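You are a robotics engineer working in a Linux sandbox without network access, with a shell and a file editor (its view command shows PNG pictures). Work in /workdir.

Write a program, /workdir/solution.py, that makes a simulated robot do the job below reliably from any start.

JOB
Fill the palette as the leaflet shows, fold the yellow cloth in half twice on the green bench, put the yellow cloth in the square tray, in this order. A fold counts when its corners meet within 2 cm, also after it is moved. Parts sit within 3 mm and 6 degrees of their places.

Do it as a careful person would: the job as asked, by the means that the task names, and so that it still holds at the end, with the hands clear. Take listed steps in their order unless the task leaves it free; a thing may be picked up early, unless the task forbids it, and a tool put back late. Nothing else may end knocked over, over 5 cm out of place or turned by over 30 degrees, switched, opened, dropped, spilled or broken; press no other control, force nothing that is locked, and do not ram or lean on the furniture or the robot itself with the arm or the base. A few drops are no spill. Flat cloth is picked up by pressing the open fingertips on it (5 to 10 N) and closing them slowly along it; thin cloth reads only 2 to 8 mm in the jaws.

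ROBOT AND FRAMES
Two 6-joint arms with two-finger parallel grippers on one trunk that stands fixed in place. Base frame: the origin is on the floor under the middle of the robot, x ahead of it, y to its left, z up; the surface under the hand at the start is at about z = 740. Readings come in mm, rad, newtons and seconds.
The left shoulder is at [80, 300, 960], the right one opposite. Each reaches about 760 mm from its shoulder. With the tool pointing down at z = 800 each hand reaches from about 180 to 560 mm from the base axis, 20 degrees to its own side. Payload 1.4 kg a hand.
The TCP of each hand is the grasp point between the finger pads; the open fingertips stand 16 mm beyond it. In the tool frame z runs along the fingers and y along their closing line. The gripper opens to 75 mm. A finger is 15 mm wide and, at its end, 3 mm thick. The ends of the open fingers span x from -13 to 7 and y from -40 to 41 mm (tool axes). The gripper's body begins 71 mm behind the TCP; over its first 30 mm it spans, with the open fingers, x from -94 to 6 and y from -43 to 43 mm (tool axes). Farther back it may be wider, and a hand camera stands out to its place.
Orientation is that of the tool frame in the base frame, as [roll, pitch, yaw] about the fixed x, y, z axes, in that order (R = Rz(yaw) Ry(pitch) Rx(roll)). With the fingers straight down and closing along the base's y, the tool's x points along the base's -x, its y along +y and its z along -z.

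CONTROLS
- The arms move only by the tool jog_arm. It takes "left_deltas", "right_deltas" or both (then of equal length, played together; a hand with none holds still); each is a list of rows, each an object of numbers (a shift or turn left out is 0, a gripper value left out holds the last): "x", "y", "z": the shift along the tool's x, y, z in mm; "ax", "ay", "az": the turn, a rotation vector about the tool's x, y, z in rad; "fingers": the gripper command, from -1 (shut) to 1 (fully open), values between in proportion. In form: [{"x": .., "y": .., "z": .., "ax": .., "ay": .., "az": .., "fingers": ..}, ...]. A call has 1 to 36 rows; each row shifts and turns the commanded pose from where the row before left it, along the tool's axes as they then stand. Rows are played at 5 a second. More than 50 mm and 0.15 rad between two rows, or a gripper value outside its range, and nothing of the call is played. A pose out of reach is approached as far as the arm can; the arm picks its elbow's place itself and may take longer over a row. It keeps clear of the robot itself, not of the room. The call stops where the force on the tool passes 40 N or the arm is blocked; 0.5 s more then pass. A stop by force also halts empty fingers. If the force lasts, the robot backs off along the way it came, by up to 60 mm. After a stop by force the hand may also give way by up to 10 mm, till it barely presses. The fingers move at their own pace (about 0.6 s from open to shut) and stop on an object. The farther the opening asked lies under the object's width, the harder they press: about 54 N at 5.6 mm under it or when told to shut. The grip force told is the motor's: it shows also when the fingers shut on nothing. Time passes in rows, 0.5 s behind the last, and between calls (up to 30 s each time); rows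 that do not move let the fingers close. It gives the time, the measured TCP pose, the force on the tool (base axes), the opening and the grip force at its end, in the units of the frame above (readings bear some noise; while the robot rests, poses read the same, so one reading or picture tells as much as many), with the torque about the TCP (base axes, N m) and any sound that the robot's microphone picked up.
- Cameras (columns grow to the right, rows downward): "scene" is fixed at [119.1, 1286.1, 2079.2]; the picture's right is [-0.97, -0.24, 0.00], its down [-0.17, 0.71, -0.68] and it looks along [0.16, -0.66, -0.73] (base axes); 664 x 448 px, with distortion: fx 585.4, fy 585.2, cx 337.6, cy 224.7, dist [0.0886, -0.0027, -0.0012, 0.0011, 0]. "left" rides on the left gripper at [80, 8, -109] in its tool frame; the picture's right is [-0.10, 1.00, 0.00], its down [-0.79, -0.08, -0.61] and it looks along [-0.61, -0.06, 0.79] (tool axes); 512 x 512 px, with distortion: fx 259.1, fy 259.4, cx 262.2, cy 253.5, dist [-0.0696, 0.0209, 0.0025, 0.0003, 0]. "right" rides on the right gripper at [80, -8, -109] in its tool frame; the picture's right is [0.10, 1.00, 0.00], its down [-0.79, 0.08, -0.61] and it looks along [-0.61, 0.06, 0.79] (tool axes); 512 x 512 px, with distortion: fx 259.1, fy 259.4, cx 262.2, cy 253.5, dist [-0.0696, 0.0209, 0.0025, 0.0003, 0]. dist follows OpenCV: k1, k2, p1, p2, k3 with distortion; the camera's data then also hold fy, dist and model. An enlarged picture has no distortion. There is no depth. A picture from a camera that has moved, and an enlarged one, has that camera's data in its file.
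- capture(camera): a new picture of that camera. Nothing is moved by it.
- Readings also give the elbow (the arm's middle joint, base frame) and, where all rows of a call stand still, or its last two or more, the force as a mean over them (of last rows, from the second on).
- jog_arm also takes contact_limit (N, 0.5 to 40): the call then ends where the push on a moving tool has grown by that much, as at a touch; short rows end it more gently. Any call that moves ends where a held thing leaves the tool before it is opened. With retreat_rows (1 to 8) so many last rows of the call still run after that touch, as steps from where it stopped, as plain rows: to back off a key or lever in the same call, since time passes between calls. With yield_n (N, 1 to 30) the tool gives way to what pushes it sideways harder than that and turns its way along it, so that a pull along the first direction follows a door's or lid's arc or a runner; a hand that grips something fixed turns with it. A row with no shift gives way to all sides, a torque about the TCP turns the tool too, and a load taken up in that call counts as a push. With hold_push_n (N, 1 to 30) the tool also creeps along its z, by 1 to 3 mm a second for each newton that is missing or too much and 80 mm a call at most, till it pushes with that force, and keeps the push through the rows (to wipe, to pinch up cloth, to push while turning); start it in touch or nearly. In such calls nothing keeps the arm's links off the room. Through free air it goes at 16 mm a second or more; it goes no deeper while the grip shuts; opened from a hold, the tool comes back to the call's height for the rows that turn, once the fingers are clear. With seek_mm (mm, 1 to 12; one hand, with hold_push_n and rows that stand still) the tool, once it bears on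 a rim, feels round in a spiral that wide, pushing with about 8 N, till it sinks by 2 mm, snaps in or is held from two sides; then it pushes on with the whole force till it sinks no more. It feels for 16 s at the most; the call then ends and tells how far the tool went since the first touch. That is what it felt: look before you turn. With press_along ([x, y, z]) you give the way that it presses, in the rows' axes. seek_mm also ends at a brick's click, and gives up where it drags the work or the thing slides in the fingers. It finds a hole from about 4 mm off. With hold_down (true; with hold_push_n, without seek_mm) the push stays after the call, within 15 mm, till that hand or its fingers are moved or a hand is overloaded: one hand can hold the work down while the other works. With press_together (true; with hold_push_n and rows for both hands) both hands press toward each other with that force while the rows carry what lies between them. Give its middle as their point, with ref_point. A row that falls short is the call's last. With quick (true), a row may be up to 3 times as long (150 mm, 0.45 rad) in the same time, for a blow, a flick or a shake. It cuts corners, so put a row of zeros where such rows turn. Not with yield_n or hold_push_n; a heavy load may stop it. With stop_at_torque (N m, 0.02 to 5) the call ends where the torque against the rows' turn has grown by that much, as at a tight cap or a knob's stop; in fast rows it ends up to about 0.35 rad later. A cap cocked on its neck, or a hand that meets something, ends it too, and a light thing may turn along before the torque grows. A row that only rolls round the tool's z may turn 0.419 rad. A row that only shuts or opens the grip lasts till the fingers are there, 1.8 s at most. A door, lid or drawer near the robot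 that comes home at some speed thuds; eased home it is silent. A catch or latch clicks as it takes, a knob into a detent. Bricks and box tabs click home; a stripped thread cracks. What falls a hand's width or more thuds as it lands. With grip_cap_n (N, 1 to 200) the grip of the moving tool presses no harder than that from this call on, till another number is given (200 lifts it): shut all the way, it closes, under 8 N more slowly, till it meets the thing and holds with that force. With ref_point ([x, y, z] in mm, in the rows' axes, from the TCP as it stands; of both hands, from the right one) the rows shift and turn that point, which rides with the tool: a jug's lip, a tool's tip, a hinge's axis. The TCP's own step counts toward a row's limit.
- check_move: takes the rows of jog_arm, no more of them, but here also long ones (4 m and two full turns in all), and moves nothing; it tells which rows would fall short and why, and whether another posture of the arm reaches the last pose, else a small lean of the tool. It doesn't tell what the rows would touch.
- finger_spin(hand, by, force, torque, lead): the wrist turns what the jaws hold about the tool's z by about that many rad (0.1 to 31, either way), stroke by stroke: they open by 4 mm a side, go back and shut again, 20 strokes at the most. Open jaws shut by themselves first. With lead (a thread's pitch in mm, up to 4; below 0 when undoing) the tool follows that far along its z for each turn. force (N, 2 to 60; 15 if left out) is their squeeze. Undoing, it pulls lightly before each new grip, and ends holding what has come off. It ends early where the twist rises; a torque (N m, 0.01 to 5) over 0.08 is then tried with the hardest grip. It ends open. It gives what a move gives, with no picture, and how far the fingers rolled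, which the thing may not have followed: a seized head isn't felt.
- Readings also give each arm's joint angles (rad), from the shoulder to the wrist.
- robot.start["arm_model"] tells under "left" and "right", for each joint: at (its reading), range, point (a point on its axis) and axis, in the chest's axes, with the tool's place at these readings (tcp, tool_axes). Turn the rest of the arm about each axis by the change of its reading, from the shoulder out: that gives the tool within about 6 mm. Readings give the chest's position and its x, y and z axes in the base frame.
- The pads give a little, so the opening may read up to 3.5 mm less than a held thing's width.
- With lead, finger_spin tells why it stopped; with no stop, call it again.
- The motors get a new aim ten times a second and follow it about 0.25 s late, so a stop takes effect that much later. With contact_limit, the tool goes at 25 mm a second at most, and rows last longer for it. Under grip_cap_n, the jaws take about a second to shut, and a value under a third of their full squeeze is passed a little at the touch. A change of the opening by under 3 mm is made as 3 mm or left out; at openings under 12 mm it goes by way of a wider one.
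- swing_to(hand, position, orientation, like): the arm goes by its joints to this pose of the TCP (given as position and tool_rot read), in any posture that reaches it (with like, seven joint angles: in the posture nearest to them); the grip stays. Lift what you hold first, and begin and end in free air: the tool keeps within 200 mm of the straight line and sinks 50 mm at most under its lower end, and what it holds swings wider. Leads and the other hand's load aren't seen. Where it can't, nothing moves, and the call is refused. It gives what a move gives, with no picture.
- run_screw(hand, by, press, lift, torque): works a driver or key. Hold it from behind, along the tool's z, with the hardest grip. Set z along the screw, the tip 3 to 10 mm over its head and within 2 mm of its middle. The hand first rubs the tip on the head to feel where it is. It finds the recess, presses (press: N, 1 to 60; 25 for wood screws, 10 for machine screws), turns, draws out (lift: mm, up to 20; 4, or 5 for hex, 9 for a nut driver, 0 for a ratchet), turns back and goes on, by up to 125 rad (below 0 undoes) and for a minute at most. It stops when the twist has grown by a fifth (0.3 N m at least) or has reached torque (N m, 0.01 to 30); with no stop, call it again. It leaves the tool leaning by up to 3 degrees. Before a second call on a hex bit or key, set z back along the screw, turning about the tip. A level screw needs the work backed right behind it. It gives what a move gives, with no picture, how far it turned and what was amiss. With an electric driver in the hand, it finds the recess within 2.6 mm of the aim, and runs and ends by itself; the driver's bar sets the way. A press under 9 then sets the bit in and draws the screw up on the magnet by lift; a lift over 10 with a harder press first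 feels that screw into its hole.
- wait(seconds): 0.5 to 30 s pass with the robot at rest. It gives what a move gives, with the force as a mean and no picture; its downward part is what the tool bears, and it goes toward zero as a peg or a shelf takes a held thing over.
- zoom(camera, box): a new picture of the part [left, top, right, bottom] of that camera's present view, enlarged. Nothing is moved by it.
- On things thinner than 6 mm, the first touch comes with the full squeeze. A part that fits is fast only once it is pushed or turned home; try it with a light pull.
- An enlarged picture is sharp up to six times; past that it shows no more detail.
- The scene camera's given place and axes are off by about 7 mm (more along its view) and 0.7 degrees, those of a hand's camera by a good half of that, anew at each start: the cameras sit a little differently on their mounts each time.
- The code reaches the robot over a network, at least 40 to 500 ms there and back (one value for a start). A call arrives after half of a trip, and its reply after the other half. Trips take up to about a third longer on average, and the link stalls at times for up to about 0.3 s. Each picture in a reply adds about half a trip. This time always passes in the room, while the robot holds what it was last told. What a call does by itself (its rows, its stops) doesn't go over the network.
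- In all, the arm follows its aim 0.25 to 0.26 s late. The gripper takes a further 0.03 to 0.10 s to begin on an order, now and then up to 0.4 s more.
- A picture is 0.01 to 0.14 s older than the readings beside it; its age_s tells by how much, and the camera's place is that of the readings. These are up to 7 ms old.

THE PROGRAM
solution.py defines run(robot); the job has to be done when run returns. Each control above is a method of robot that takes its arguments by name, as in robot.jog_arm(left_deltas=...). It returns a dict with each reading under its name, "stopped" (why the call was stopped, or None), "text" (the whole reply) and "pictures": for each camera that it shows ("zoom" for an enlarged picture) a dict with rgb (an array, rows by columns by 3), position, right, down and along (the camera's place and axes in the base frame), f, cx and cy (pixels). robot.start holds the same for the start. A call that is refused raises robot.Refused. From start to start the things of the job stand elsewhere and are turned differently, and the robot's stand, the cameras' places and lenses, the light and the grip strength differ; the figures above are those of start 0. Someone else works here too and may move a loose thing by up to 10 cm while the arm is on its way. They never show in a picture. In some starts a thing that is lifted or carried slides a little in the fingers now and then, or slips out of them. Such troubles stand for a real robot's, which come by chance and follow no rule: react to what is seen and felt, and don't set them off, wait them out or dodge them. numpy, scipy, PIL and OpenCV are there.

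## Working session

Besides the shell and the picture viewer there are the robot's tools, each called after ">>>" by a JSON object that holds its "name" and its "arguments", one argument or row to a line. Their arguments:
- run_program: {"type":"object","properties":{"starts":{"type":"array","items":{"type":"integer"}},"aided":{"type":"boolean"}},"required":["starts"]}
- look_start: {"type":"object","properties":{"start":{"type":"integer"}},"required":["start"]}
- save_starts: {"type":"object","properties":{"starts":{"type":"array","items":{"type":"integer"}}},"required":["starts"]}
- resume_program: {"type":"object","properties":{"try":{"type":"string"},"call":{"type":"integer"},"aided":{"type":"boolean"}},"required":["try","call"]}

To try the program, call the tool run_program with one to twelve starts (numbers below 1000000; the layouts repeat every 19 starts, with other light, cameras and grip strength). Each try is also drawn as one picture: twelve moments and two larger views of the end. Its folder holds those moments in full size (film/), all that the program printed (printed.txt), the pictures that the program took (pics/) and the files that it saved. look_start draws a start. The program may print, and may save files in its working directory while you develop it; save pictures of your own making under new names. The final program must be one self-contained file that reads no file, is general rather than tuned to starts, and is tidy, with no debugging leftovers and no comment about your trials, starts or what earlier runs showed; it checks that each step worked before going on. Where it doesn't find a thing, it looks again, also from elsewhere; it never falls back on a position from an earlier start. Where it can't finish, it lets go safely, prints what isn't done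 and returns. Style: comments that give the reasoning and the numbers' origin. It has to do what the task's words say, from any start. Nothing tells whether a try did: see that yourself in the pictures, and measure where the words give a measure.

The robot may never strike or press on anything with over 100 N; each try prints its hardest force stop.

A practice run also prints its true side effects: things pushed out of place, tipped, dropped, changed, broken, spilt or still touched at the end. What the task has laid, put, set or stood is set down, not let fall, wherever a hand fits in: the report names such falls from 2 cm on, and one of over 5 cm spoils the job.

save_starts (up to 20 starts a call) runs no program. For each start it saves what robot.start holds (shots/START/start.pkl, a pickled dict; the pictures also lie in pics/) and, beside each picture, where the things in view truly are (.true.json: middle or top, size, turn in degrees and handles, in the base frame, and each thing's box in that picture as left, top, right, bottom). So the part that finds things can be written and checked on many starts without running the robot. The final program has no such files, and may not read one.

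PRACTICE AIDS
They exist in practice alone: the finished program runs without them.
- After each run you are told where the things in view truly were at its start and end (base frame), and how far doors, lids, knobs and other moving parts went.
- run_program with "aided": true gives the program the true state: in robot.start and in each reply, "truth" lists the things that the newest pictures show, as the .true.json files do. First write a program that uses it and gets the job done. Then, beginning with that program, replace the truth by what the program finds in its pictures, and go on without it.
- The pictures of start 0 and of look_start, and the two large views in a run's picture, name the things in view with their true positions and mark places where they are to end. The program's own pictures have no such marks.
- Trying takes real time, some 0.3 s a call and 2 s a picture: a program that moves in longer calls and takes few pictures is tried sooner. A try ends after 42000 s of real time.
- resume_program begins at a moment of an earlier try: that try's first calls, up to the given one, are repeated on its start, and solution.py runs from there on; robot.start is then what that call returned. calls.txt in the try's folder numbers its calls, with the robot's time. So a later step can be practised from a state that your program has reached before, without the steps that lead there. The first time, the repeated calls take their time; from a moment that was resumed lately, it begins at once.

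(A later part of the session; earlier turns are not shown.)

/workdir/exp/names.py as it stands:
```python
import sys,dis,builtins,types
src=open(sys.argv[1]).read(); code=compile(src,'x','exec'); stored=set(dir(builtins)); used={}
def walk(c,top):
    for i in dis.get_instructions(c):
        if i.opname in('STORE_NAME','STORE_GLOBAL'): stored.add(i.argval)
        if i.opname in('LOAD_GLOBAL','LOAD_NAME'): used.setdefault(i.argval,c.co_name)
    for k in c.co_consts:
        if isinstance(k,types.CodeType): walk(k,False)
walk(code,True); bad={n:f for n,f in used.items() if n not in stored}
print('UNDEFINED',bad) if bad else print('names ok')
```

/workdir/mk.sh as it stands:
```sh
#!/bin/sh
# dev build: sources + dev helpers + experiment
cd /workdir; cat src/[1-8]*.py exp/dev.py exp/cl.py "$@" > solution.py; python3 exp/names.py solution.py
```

```bash
cd /workdir && sed -n 240,368p src/70_fold.py; cat exp/common.py; cat exp/cl.py
```

```text
        self.carry(half, (np.clip(middle[0], 330, 430), 190), (x, SIDE + 5), step=35)
        # The joints give about 1.5 mm a newton, so hands that stay 5 mm behind pull with some 3 N.
        while half - self.span() / 2 < 5.5 and half < most:
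            half = min(half + 13, most)
            self.carry(half, (x, SIDE + 5))
        report('  hang'); note('  half', round(self.span() / 2), round(most), [round(h.aside) for h in holds])  #dev
        return min(half, self.span() / 2 + 1)

    # ---- spreading

    def swing(self, half, hem, way, *stations):
        """Swings the hanging cloth down away from the robot (way 1) or toward it, so that it trails out flat behind x = hem."""
        self.carry(half, (hem - way * 30, 310), step=35)
        self.rig.wait(0.5)
        # A hem that touches down steeply or slowly may roll under.
        self.carry(half, *[(hem + way * along, up) for along, up in ((60, 275), *stations)], step=45, quick=True)

    def lay_out(self, half, way):
        """Lays all of the hanging cloth down, and lets go; a far hem is kept within easy reach."""
        hem = self.place[0] - SIDE / 2 if way > 0 else min(self.place[0] + SIDE / 2, 565)
        self.swing(half, hem, way, (190, 150), (250, 65))
        self.carry(half, (hem + way * 280, 30), step=30)
        report('  laid')  #dev
        self.used = [tips_of(arm.pose) for arm in self.rig.arms]
        self.let_go(self.rig.arms)

    def peel(self, arm, length):
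        """Draws the held near corner up and outward, till the edge that showed as `length` has unrolled; takes its other corner."""
        rig, other, start = self.rig, self.rig.other(arm), at_height(tips_of(arm.pose), BENCH)
        out = np.clip(2 * (SIDE - length) - 55, 50, 170)  # a fold rolls half as far as its upper layer goes

        def draw(*stations):
            rig.move(arm, *[arm.within_reach(on_tips(start + [x, arm.side * y, up], hand_down(-arm.side * 1.27, lean)))
                            for x, y, up, lean in stations], step=25)

        draw((10, 0, 70, 0.15))
        for out in (out, min(out + 50, 195)):
            # The last step lets the end of the edge sink back onto the bench.
            draw((35, out, 185, 0.3), (35, out + 40, 115, 0.35))
            guess = at_height(tips_of(arm.pose), BENCH) - [45, arm.side * 200, 0]
            rig.move(other, leaning(other, guess + [50, other.side * 60, 130], 0.0), opening=JAW)
            tips = [tip for tip in tips_in(rig.look(other, guess, 280)) if norm(tip.point - guess) < 110 and tip.inward @ level(arm.side * np.pi / 4) > 0.5]
            report('  peeled'); note('   guess', guess, [(tip.point, round(tip.doubt, 1)) for tip in tips], 'log', len(LOG) - 1); scene_at(rig, guess + [120, 0, 0], 550)  #dev
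            tip = min(tips, key=lambda tip: tip.doubt, default=None)
            # An edge that hangs out in full ends 205 to 235 mm from the hand.
            if tip and (tip.doubt < 1.2 or norm(tip.point - tips_of(arm.pose)) > 205):
                break
        if tip:
            # The holding hand leans away, to make room for the other one.
            rig.move(arm, arm.within_reach(on_tips(tips_of(arm.pose), hand_down(-arm.side * 1.27, 0.6))), step=25)
        if tip is None or not self.take({other: Hold(End(at_height(tip.point, BENCH), tip.inward, 1, tip.doubt < 1.2), arm.side * np.pi / 4)}):
            raise Disturbed("no second corner comes out of the cloth")

    def take_edge(self):
        """If the cloth lies about open, takes its near edge or else its far one by the corners; gives the way to lay it, or None."""
        rig, frame = self.rig, self.cloth.frame()
        if self.cloth.area < 0.58 * SIDE ** 2:
            return None

        def corners_at(*points):
            corners = {arm: self.cloth.corner_near(point, 55) for arm, point in zip(rig.arms, points)}
            corners = {arm: corner for arm, corner in corners.items() if corner and corner.doubt < 3}
            return corners, corners[rig.right].point - corners[rig.left].point if len(corners) == 2 else unit(points[1] - points[0]) * 250

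        def hold(arm, corner, inward, way):
            return Hold(End(corner.point, inward, 1, True, corner.height), way * arm.side * np.pi / 4)

        def take_both(corners, line, way):
            return self.take({arm: hold(arm, corner, level(heading(line) - way * (np.pi / 2 - arm.side * np.pi / 4)), way) for arm, corner in corners.items()})

        (near, line), (far, far_line) = corners_at(frame[3], frame[0]), corners_at(frame[2], frame[1])
        if abs(norm(line) - SIDE) < 20 and take_both(near, line, -1):
            return -1
        # Hung from its far corners, the cloth drops what is turned under at its near ones. The two means take turns.
        self.far_next = not self.far_next
        if self.far_next and norm(far_line) > 255 and take_both(far, far_line, 1):
            return 1
        # One side is rolled under or pleated. The end of that fold looks like a corner, but stands higher and grips thicker.
        for arm in sorted(near, key=lambda arm: near[arm].height + 2 * near[arm].doubt):
            rig.move(rig.other(arm), above(rig.other(arm)), parked(rig.other(arm)))
            if self.take({arm: hold(arm, near[arm], near[arm].inward, -1)}):
                if arm.width < ONE_LAYER:
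                    self.peel(arm, norm(line))
                    return -1
                self.let_go([arm])
        return None

    def spread(self):
        """Hangs the cloth up by two ends. If they are clean corners it is folded, else laid out; tells whether it was folded."""
        way = self.take_edge() or next((way for holds, way in self.pairs()[:8] if self.take(holds)), None)
        if way is None:
            raise Disturbed("the hands can't get at the cloth")
        clean = way < 0 and all(hold.end.flat and arm.width < ONE_LAYER for arm, hold in self.holds.items())
        half = self.hang(self.hem if clean else self.place[0] - 100 * way)
        # An edge that falls short of its length has a pleat in one of the grips.
        if clean and half + np.mean([hold.aside for hold in self.holds.values()]) > SIDE / 2 - 10 and self.fold_once(half):
            return True
        self.lay_out(half, way)
        return False

    # ---- the first fold

    def sight_hem(self, guesses, reach):
        """The hem's corners ({arm: point}); None if one isn't there."""
        inward = unit(np.subtract(*guesses.values()))
        corners = {arm: self.sight_corner(arm, guess, inward * arm.side, np.cross(inward, UP), reach) for arm, guess in guesses.items()}
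        return None if any(corner is None for corner in corners.values()) else corners

    def over_hem(self, corners, half, *stations, step=20):
        """Both hands take their corners through stations (how far these are short of the hem's corners, height over the bench)."""
        left, right = self.rig.arms
        along = heading(corners[left] - corners[right]) - np.pi / 2
        middle = (corners[left] + corners[right]) / 2
        paths = {arm: [self.holding(arm, at_height(middle, hold.floor) + rot_z(along) @ [short + FLAP[arm.name], arm.side * half - self.offset() + STAGGER, up], along)
                       for short, up in stations] for arm, hold in self.holds.items()}
        self.rig.move_both(paths, step=step)
        return {arm: path[-1] for arm, path in paths.items()}

    def lay_hem(self, half):
        """Lays the lower half of the hanging cloth away from the robot, and comes back over it; gives the hem's corners or None."""
        arms, hem = self.rig.arms, self.hem
        self.swing(half, hem, 1, (160, 155))
        self.carry(half, (hem + 215, 100), (hem + 185, 112), (hem + 148, 110), step=24)
        report('  back')  #dev
        corners = self.sight_hem({arm: np.array([hem + 5, self.place[1] + arm.side * SIDE / 2, BENCH]) for arm in arms}, 60)
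        if corners is None:
            return None
        line = corners[arms[0]] - corners[arms[1]]
        if abs(norm(line) - SIDE) > 18 or abs(line[0]) > 55:
def dev_clear(F):
    "carries pans that lie in the cloth's place onto the palette"
    rig=F.rig; a=rig.left; k=0
    for n,t in list(TRUTH.items()):
        if 'paint' not in n or t['centre'][1]>F.place[1]+SIDE/2+32 or F.bench.grid.sample(F.bench.to_cloth,np.array([t['centre']]))[0]<1 or t['centre'][1]>F.palette[1,3]-112 and t['centre'][1]>F.place[1]+SIDE/2+20: continue
        p=np.array(t['centre'],float); T=stance(F.bench,a,at_height(p,max(744,t['foot_top_z'][1]-12)),t['yaw']*DEG)
        if T is None: continue
        rig.move(a,above(a,BENCH+70),above(a,BENCH+70,T),shifted(T,UP*25),opening=42); rig.play({a:[T]},step=15); rig.fingers([a],0)
        rig.play({a:[above(a,BENCH+70),leaning(a,apply(F.palette,[-60+45*(k%3),25-50*(k//3),0])*[1,1,0]+UP*(BENCH+70),0),leaning(a,apply(F.palette,[-60+45*(k%3),25-50*(k//3),0])*[1,1,0]+UP*(BENCH+24),0)]}); rig.fingers([a],45); k+=1
    rig.move(a,above(a)); note('cleared',k)
def stack(): 
    C=own(); return at_height(C.mean(0),BENCH)
def views(F,arm,p):
    rig=F.rig
    for yaw,lean in ((0.3,0.0),(-1.3,0.35)):
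        T=camera_on(arm,hand_down(yaw,lean),p,190,(0,-0.35)); T=above(arm,BENCH+60,T)
        if F.bench.allows(arm,T,BENCH+40,0.04): rig.move(arm,T,opening=JAW); rig.look(arm,p,150)
IDX=[]
_report=report
def report(tag):
    C=own()
    if tag=='  back':
        o=np.argsort(C[:,2]); h,t=sorted(o[:2],key=lambda i:-C[i,1]),sorted(o[2:],key=lambda i:-C[i,1]); IDX[:]=[h[0],t[0],t[1],h[1]]
    if not IDX or TAG[0].startswith('round'): return _report(tag)
    C=C[IDX]; t=TRUTH['yellow cloth']; D=sorted(norm(C[i]-C[j]) for i in range(4) for j in range(i)); I=lambda v:np.round(v).astype(int).tolist()
    if D[-1]>200: note(tag,'L1',I(C[0]),'2-1',I(C[1]-C[0]),'| L4',I(C[3]),'3-4',I(C[2]-C[3]),'d',I([norm(C[1]-C[0]),norm(C[2]-C[3])]),'top',t['top_z'],'log',len(LOG))
    else: note(tag,'L1',I(C[0]),'2',I(C[1]-C[0]),'3',I(C[2]-C[0]),'4',I(C[3]-C[0]),'max',I(D[-1]),'top',t['top_z'],'log',len(LOG))
    return D
def inspect(F,arm,p,outward):
    rig=F.rig
    for lean in (0.32,0.05):
        for turn in (0,0.3,-0.3,0.6,-0.6):
            T=above(arm,BENCH+50,camera_on(arm,hand_down(heading(-outward)+turn,lean),p,190,(0,-0.35)))
            if F.bench.allows(arm,T,BENCH+40,0.04): rig.move(arm,T,opening=JAW); rig.look(arm,p,170); break
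def trouble(e): note('TROUBLE',e,[(f.name,f.lineno) for f in traceback.extract_tb(e.__traceback__)][1:])
ROUND=[0]
def spread_and_fold(F,mid,rounds):
    for _ in range(rounds):
        TAG[0]='round%d'%ROUND[0]; ROUND[0]+=1
        try:
            see(F,mid); mid=F.place; F.holds={}
            if F.spread(): return True
        except Disturbed as e:
            trouble(e); F.put_down(); mid=F.cloth.middle
def DEV_HELD(arm): return apply(inverse(arm.pose),own()[IDX][2:]).round().astype(int).tolist()
def DEV_SCENE(rig,p): scene_at(rig,p+[75,-50,0],280)
def report(tag):
    C=own(); t=TRUTH['yellow cloth']; D=sorted(norm(C[i]-C[j]) for i in range(4) for j in range(i))
    note(tag,C.astype(int).tolist(),'d',np.round(D).astype(int),t['lies_open'],t['top_z'])
    return D
def DEV_PANS(points):
    return np.any([norm(points[...,:2]-t['centre'][:2])<18 for k,t in TRUTH.items() if 'paint' in k],axis=0)
def see(F,mid):
    F.cloth=c=see_cloth(F.rig,mid); f=c.frame(); report('SEEN')
    note('  area %.2f'%(c.area/SIDE**2),c.whole,norm(f-np.roll(f,1,0)),'call',F.rig.robot.calls,'log',len(LOG),'t',F.rig.robot.time)
    for k in c.corners: note('    ',k.point[:2],'h %.0f doubt %.1f true %.0f'%(k.height,k.doubt,norm(own()[:,:2]-k.point[:2]).min()))
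    return c
import json
RNG=np.random.default_rng(START+1000*int(os.path.basename(os.getcwd())[:3]) if START>=0 else 0)
def DEV_PINCH(layers,corner):
    o,w=[[(-6,42),(8,32),(8,44)],[(-10,46),(8,40)],None,[(-12,62),(8,50)]][layers-1][RNG.integers(3 if layers==1 else 2)]
    return o,w,float(RNG.choice([5,9]))
def DEV_TRIAL(arm,corner,point,inward,**k):
    C=own(); s=np.sign(arm.pose[:3,1]@inward) or 1; H=apply(inverse(arm.pose),C)*[1,s,1]; H=H[np.argsort(norm(H))][:k['layers']]
    k=dict(k,tag=TAG[0],arm=arm.name[0],x=point[0],y=point[1],doubt=corner.doubt,w1=arm.width,log=len(LOG)-1)
    k={a:(round(float(b),1) if not isinstance(b,str) else b) for a,b in k.items()}; k['held']=H.round().astype(int).tolist()
    print(json.dumps(k),file=open('trials.txt','a')); note('  pinch',k['arm'],k['outer'],k['open'],k['force'],'w',k['w0'],k['w1'],k['held'])
class TrueCorner:
    def __init__(s,p,mid): s.point=at_height(p,BENCH); s.inward=unit(at_height(mid-p,0)); s.height=0; s.doubt=0
def true_flat():
    C=own(); S=norm(C-np.roll(C,1,0)); m=C.mean(0)
    if S.min()<275 or TRUTH['yellow cloth']['lies_open']<0.92 or C[:,2].max()>756: return None
    C=sorted(C,key=lambda c:heading(c-m))
    return [TrueCorner(c,m) for c in C] if abs(heading(C[1]-C[0]))<0.3 else None
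```

```bash
cd /workdir && cat src/35_bench.py src/50_tray.py
```

```text
# ------------------------------------------------------------------ the bench

# Under white light the bench has a hue of 85 to 110 degrees and a saturation near 0.18; board
# and tray have 30 to 35 and 0.4 to 0.55, the cloth 37 to 50 (60 in a glare) and 0.6 or more.
TIPS = np.array([1.0, 0.0, 16.0])  # the middle of the fingertips' ends, in tool axes


def hue_and_saturation(colour):
    hsv = cv2.cvtColor(np.asarray(colour, np.float32).reshape(-1, 1, 3), cv2.COLOR_RGB2HSV).reshape(np.shape(colour))
    return hsv[..., 0], hsv[..., 1]


def materials(view):
    """Masks of the bench's green, of wood and of the cloth's yellow."""
    hue, saturation = hue_and_saturation(blur(view.colour, 0.7))
    clear = view.clear_of_hand()
    green = (hue > 62) & (hue < 135) & (saturation > 0.085) & (saturation < 0.32)
    yellow = (hue < 64) & (saturation > np.interp(hue, [33, 38, 50], [1.0, 0.55, 0.38]))
    wood = (hue > 27) & (hue < 42) & (saturation > 0.25) & (saturation < 0.66) & ~yellow
    return green & clear, wood & clear, yellow & clear


def depth_inside(mask, cell):
    """How far (mm) each cell of a mask lies from its edge."""
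    return cv2.distanceTransform(mask.astype(np.uint8), cv2.DIST_L2, cv2.DIST_MASK_PRECISE) * cell


def largest_part(mask):
    labels, count = ndimage.label(mask)
    return labels == np.bincount(labels.ravel(), minlength=2)[1:].argmax() + 1


def on_tips(point, R):
    """The TCP pose that puts the fingertips at a point."""
    return pose(point - R @ TIPS, R)


def tips_of(T):
    return apply(T, TIPS)


class Bench:
    """Maps of the bench, from pictures that both hands take from high above it."""

    grid = Grid((100, -600), (860, 760), 3.0)

    def __init__(self, views, palette):
        self.views, grid = views, self.grid
        votes = np.zeros((5,) + grid.shape)
        for view in views:
            green, wood, yellow = materials(view)
            # At half a pan's height, a cell is free air if bench or board shows behind it.
            for index, (mask, height) in enumerate([(green, 0), (wood, 9), (yellow, 5), (green | wood, 14), (view.clear_of_hand(), 14)]):
                votes[index] += view.from_above(mask, grid, BENCH + height)
        green, self.wood, yellow, free = votes[:4] > 0.5 * np.maximum(votes[4], 1)
        self.bare = ndimage.binary_opening(votes[0] > 0.5, iterations=2)
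        self.cloth = largest_part(ndimage.binary_opening(yellow, iterations=2))
        self.to_cloth = depth_inside(~self.cloth, grid.cell)
        points = grid.points(PALETTE_TOP)
        local = apply(inverse(palette), points)
        self.palette = within(local[..., 0], local[..., 1], np.add(PALETTE_HALF, 4))
        x, y = points[..., 0], points[..., 1]
        self.near = np.percentile(np.where(green, x, np.inf).min(1)[green.any(1)], 30)
        self.right_end = np.percentile(np.where(green, y, np.inf).min(0)[green.any(0)], 30)
        # All else that stands there is either large, as the leaflet and the shelves are, or may be a pan.
        standing = ~free & ~self.palette & (self.to_cloth > 6)
        solid = depth_inside(depth_inside(~standing, grid.cell) < 7, grid.cell) > 40
        self.large = depth_inside(~solid, grid.cell) < 36
        self.small = standing & ~self.large & (x > self.near)
        self.far = ndimage.minimum_filter1d(np.where(self.large & (x > 450), x, x.max()).min(1), 11)

    def has_room(self, points):
        """Whether points are clear of what stands at the back; the leaflet leans back by 0.73 mm a mm."""
        far = np.interp(points[:, 1], self.grid.low[1] + np.arange(len(self.far)) * self.grid.cell, self.far)
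        return np.all(points[:, 0] < far + 0.6 * (points[:, 2] - BENCH))

    def allows(self, arm, T, floor=BENCH + 30, margin=0.05, opening=JAW):
        """Whether the arm reaches T, with the hand's body above `floor` and all of the hand in free room."""
        body = apply(T, hand_points(opening)[4:])
        return body[:, 2].min() > floor and hand_is_clear(arm, T, BENCH - 25, margin, opening) and self.has_room(body)


def survey(rig, palette):
    """Looks over the whole bench with both hands, near to far, and parks them."""
    views = []
    rig.move_both({arm: [above(arm)] for arm in rig.arms}, opening=JAW)
    for x, z, lean in ((250, 1020, 0.0), (380, 1000, 0.15), (460, 1020, 0.42)):
        rig.move_both({arm: [pose([x, y, z], hand_down(0, lean))] for arm, y in zip(rig.arms, (330, -180))})
        views += [rig.look(arm) for arm in rig.arms]
    rig.move(rig.right, parked(rig.right))
    return Bench(views, palette)


def above(arm, height=BENCH + 130, T=None):
    """A pose, or the present one, raised till the fingertips are at a height; far out it also draws back."""
    low = arm.goal if T is None else T
    T = shifted(low, UP * max(0, height - tips_of(low)[2]))
    while arm.slack(T) < 0.02 and norm(T[:2, 3] - arm.base[:2]) > 300:
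        T = shifted(T, -5 * level(heading(T[:3, 3] - arm.base)))
    return T if arm.slack(T) >= 0 else arm.within_reach(low)


def draw_back(rig):
    """Raises both hands, and takes those that are near the middle out toward their own sides."""
    rig.move_both({arm: [above(arm, BENCH + 100)] for arm in rig.arms})
    rig.move_both({arm: [above(arm, BENCH + 130, shifted(arm.goal, [0, arm.side * max(0, 200 - arm.side * arm.goal[1, 3]), 0]))] for arm in rig.arms})


def step_aside(rig, arm, by):
    """After a mishap: lifts a hand off what it is at and takes it toward its own side, as far as it gets."""
    arm.aim = arm.read
    for shift in ([0, arm.side * 8, 45], [0, arm.side * by, 30]):
        rig.play({arm: [arm.within_reach(shifted(arm.pose, shift))]}, step=25)


def hover(rig, bench, arm, point, distance, turn=0.0):
    """Brings a hand's camera to look at a point from as steeply above as it gets; tells whether it could."""
    outward = heading(point - arm.base)
    for lean in np.arange(0, 0.9, 0.08):
        for yaw in (turn, turn + 0.9, turn - 0.9, 1.7, -1.7):
            T = camera_on(arm, hand_down(outward + yaw, lean, outward), point, distance, (0, -0.55))
            if tips_of(T)[2] > BENCH + 70 and bench.allows(arm, T, BENCH + 90, 0.08):
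                rig.move(arm, above(arm, min(tips_of(T)[2], BENCH + 100)), T)
                return True
    return False


def leaning(arm, tips, yaw, margin=0.08):
    """The fingertips at a point, the hand turned to `yaw` and leant outward no more than the reach needs."""
    for lean in np.arange(0, 1.5, 0.05):
        T = on_tips(tips, hand_down(yaw, lean, heading(tips - arm.base)))
        if arm.slack(T) > margin:
            return T
    raise Disturbed("a point is out of reach")


def yaw_of(T):
    return heading(np.cross(T[:3, 1], UP))


def stances(bench, arm, tips, across):
    """The poses with the fingertips on a point and the jaws closing along a heading, each with its cost."""
    for yaw in (across - np.pi / 2, across + np.pi / 2):
        for lean in np.arange(-0.49, 0.71, 0.07):
            T = on_tips(tips, hand_down(yaw, lean))
            if bench.allows(arm, T, BENCH + 25, 0.07) and arm.slack(shifted(T, UP * 35)) > 0.02:
                yield abs(lean) + 0.2 * abs(arm.joints(T)[5]), T


def stance(bench, arm, tips, across):
    return min(stances(bench, arm, tips, across), key=lambda each: each[0], default=(0, None))[1]


def eased(arm, T):
    """A stance, leant about its closing line till the arm has room to press and to lift there."""
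    for lean in sorted(np.arange(-6, 7) * 0.05, key=abs):
        leant = on_tips(tips_of(T), T[:3, :3] @ rot_y(lean))
        if min(arm.slack(shifted(leant, UP * up)) for up in (-5, 25)) > 0.04:
            return leant
    raise Disturbed("a point is out of reach")


def pitched(T, way, angle):
    """A pose turned about its fingertips, so that the hand leans toward a level direction."""
    return on_tips(tips_of(T), rot(np.cross(UP, way) * angle) @ T[:3, :3])


def tilt_for(step, opening):
    """The tilt at which one fingertip stands `step` mm lower than the other; by 0.17 rad the cloth is caught."""
    return min(np.arctan2(step, opening + 3), 0.17)


def bearing(arm, T, force):
    """The pose to command, so that the soft joints hold the hand at T while its fingertips bear on something with a force."""
    q = arm.motors_for(T)
    levers = np.array([tips_of(arm.forward(q + turn)) - tips_of(arm.forward(q)) for turn in np.eye(6) * 1e-4]) / 1e-4
    return arm.true_of(arm.forward(q + levers @ force / 1000 / STIFFNESS))


def pinch(rig, arm, T, opening, force, way=None, step=0.0, lead=None):
    """Presses the open fingertips on cloth from close above, and shuts them slowly along it.

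    A level hand takes only the top layer. To take all layers at a rim that is `step` mm thick, the
    outer finger is kept that much lower, on the bench, and ploughs `way` toward the inner one.
    """
    way = level(heading(T[:3, 1])) if way is None else way
    T = pitched(T, -way, tilt_for(step, opening))
    rig.move(arm, shifted(T, UP * 10), step=20, opening=opening)
    rig.settle({arm: shifted(T, UP * 10)}, 1.5, 3)
    rig.play({arm: [shifted(T, -UP * 2)]}, step=6)
    # A command that only goes down would also push the hand some 20 mm away from its shoulder.
    push = 0 * UP if lead is None else way * lead - UP * force * 0.85
    if lead is not None:
        rig.play({arm: [bearing(arm, T, push)]}, step=6, loaded=True)
    down, forward, axis = np.array([-UP, way * (step > 0), np.cross(way, UP)]) @ T[:3, :3]

    def press(widths, turns):
        rows = [row(forward * go / 2, axis * turn, width) for width, turn, go in zip(widths, turns, -np.diff(widths, prepend=widths[0]))]
        return rig.send({arm: rows}, hold_push_n=force, press_along=down.tolist(), ref_point=TIPS.tolist())

    press([opening] * (7 if lead is None else 4), [0] * 7)  # the soft joints take two seconds to build up the push, and tilt the hand as they do
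    down_at = arm.pose
    for _ in range(3):
        widths = [opening, *np.linspace(opening, 0, int(opening / 4) + 1), 0]  # the jaws mangle steps under 3 mm
        tilt = np.arcsin(arm.pose[2, 1] * np.sign(arm.pose[:3, 1] @ way))
        stopped = press(widths, np.diff([tilt] + [tilt_for(step, width) for width in widths]))
        # The robot takes a ridge that shifts in the jaws for a thing that it has lost, and stops.
        if "left the tool" not in (stopped or ""):
            break
        opening = arm.width
    arm.opening, arm.aim = 0, arm.read_of(bearing(arm, arm.pose, push))
    return down_at


def draw_cloth_aside(rig, bench, height):
    """Takes the cloth where it is widest, and draws it to a bare place away from the pans."""
    grid, points = bench.grid, bench.grid.points(BENCH)
    middle = points[np.unravel_index(depth_inside(bench.cloth, grid.cell).argmax(), grid.shape)]
    taken = depth_inside(bench.bare | (bench.to_cloth < 12), grid.cell) < 12
    # A hidden pan most likely lies under the cloth's side that is toward the palette.
    cost = 2.0 * taken + (bench.to_cloth < 35) * np.clip(0.3 + (points[..., 1] - middle[1]) / 100, 0, 1.5)
    moves = []
    for by in (length * level(angle) for length in (70, 100, 130) for angle in np.arange(0, 2 * np.pi, 0.25)):
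        for arm in rig.arms:
            if norm((middle + by - arm.base)[:2]) < 540 and 270 < (middle + by)[0] < 510:
                moves.append((grid.sample(cost, points[bench.cloth] + by).mean() + norm(middle - arm.base) / 5000, arm, by))
    _, arm, by = min(moves, key=lambda move: move[0], default=(0, None, None))
    T = arm and stance(bench, arm, middle, heading(cv2.PCACompute(points[bench.cloth], None)[1][0]) + np.pi / 2)
    if T is None:
        raise Disturbed("the hand can't get at the cloth")
    note('aside', arm.name, middle, by)  #dev
    rig.move(rig.other(arm), above(rig.other(arm)), parked(rig.other(arm)))
    rig.move(arm, above(arm), above(arm, BENCH + 90, T), opening=55)
    pinch(rig, arm, T, 55, 5.0)
    rig.play({arm: [leaning(arm, middle + share * by + UP * z, yaw_of(T)) for share, z in ((0, height), (1, height), (1, 12))]}, step=25)
    rig.fingers([arm], 55)
    rig.move(arm, above(arm), parked(arm))


# ------------------------------------------------------------------ the tray

TRAY_HALF, TRAY_WALL = 110.0, 6.0
TRAY_FLOOR, TRAY_TOP = BENCH + 5, BENCH + 30


def find_tray(views):
    """The tray's pose at the height of its floor, turned by less than 45 degrees."""
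    def shape(x, y):
        out = np.maximum(abs(x), abs(y)) - TRAY_HALF
        band, around = (out > -18) & (out < 0), (out >= 0) & (out < 18)
        return band / band.sum() - around / around.sum()

    # Upright walls stand where the pictures show wood both at their foot and at their top.
    grid = Bench.grid
    wood, other = np.zeros((2,) + grid.shape)
    for view in views:
        green, wooden, _ = materials(view)
        wood += view.from_above(wooden, grid, TRAY_TOP)
        other += np.maximum(view.from_above(green, grid, BENCH), view.from_above(green, grid, TRAY_TOP))
    score, T = match_shape(np.clip(wood, 0, 1) * np.clip(1 - other, 0, 1), grid, shape, 185, np.arange(-45, 45, 1.5) * DEG)
    if score < 0.55:
        raise Disturbed("the tray is nowhere to be seen")
    return shifted(T, UP * TRAY_FLOOR)


def slide_tray(rig, bench, tray, goal):
    """Takes the tray by its right wall, and slides it along the bench to another pose: sideways first, then in or out."""
    arm = rig.right
    wall = at_height(apply(tray, [0, TRAY_WALL / 2 - TRAY_HALF, 0]), TRAY_TOP - 14)
    moves = [T @ inverse(tray) for T in (shifted(goal, [tray[0, 3] - goal[0, 3], 0, 0]), goal)]
    ways = [(cost, T) for cost, T in stances(bench, arm, wall, heading(tray[:3, 1]))
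            if all(bench.allows(arm, move @ T, BENCH + 25, 0.04) for move in moves)]
    if not ways:
        raise Disturbed("the hand can't get at the tray")
    T = min(ways, key=lambda way: way[0])[1]
    rig.move(arm, above(arm), above(arm, BENCH + 90, T), shifted(T, UP * 30), opening=26)
    rig.settle({arm: shifted(T, UP * 30)}, 2, 2)
    rig.move(arm, T, step=10)
    rig.fingers([arm], 0)
    held = 2 < arm.width < 10
    if held:
        rig.move(arm, *[move @ T for move in moves], step=15)
    rig.fingers([arm], 22)
    rig.move(arm, shifted(arm.pose, UP * 30), above(arm), step=25)
    if not held:
        raise Disturbed("the jaws didn't close on the tray")
```

```bash
cd /workdir && ./mk.sh exp/common.py exp/planD.py exp/e34.py
```

```text
names ok
```

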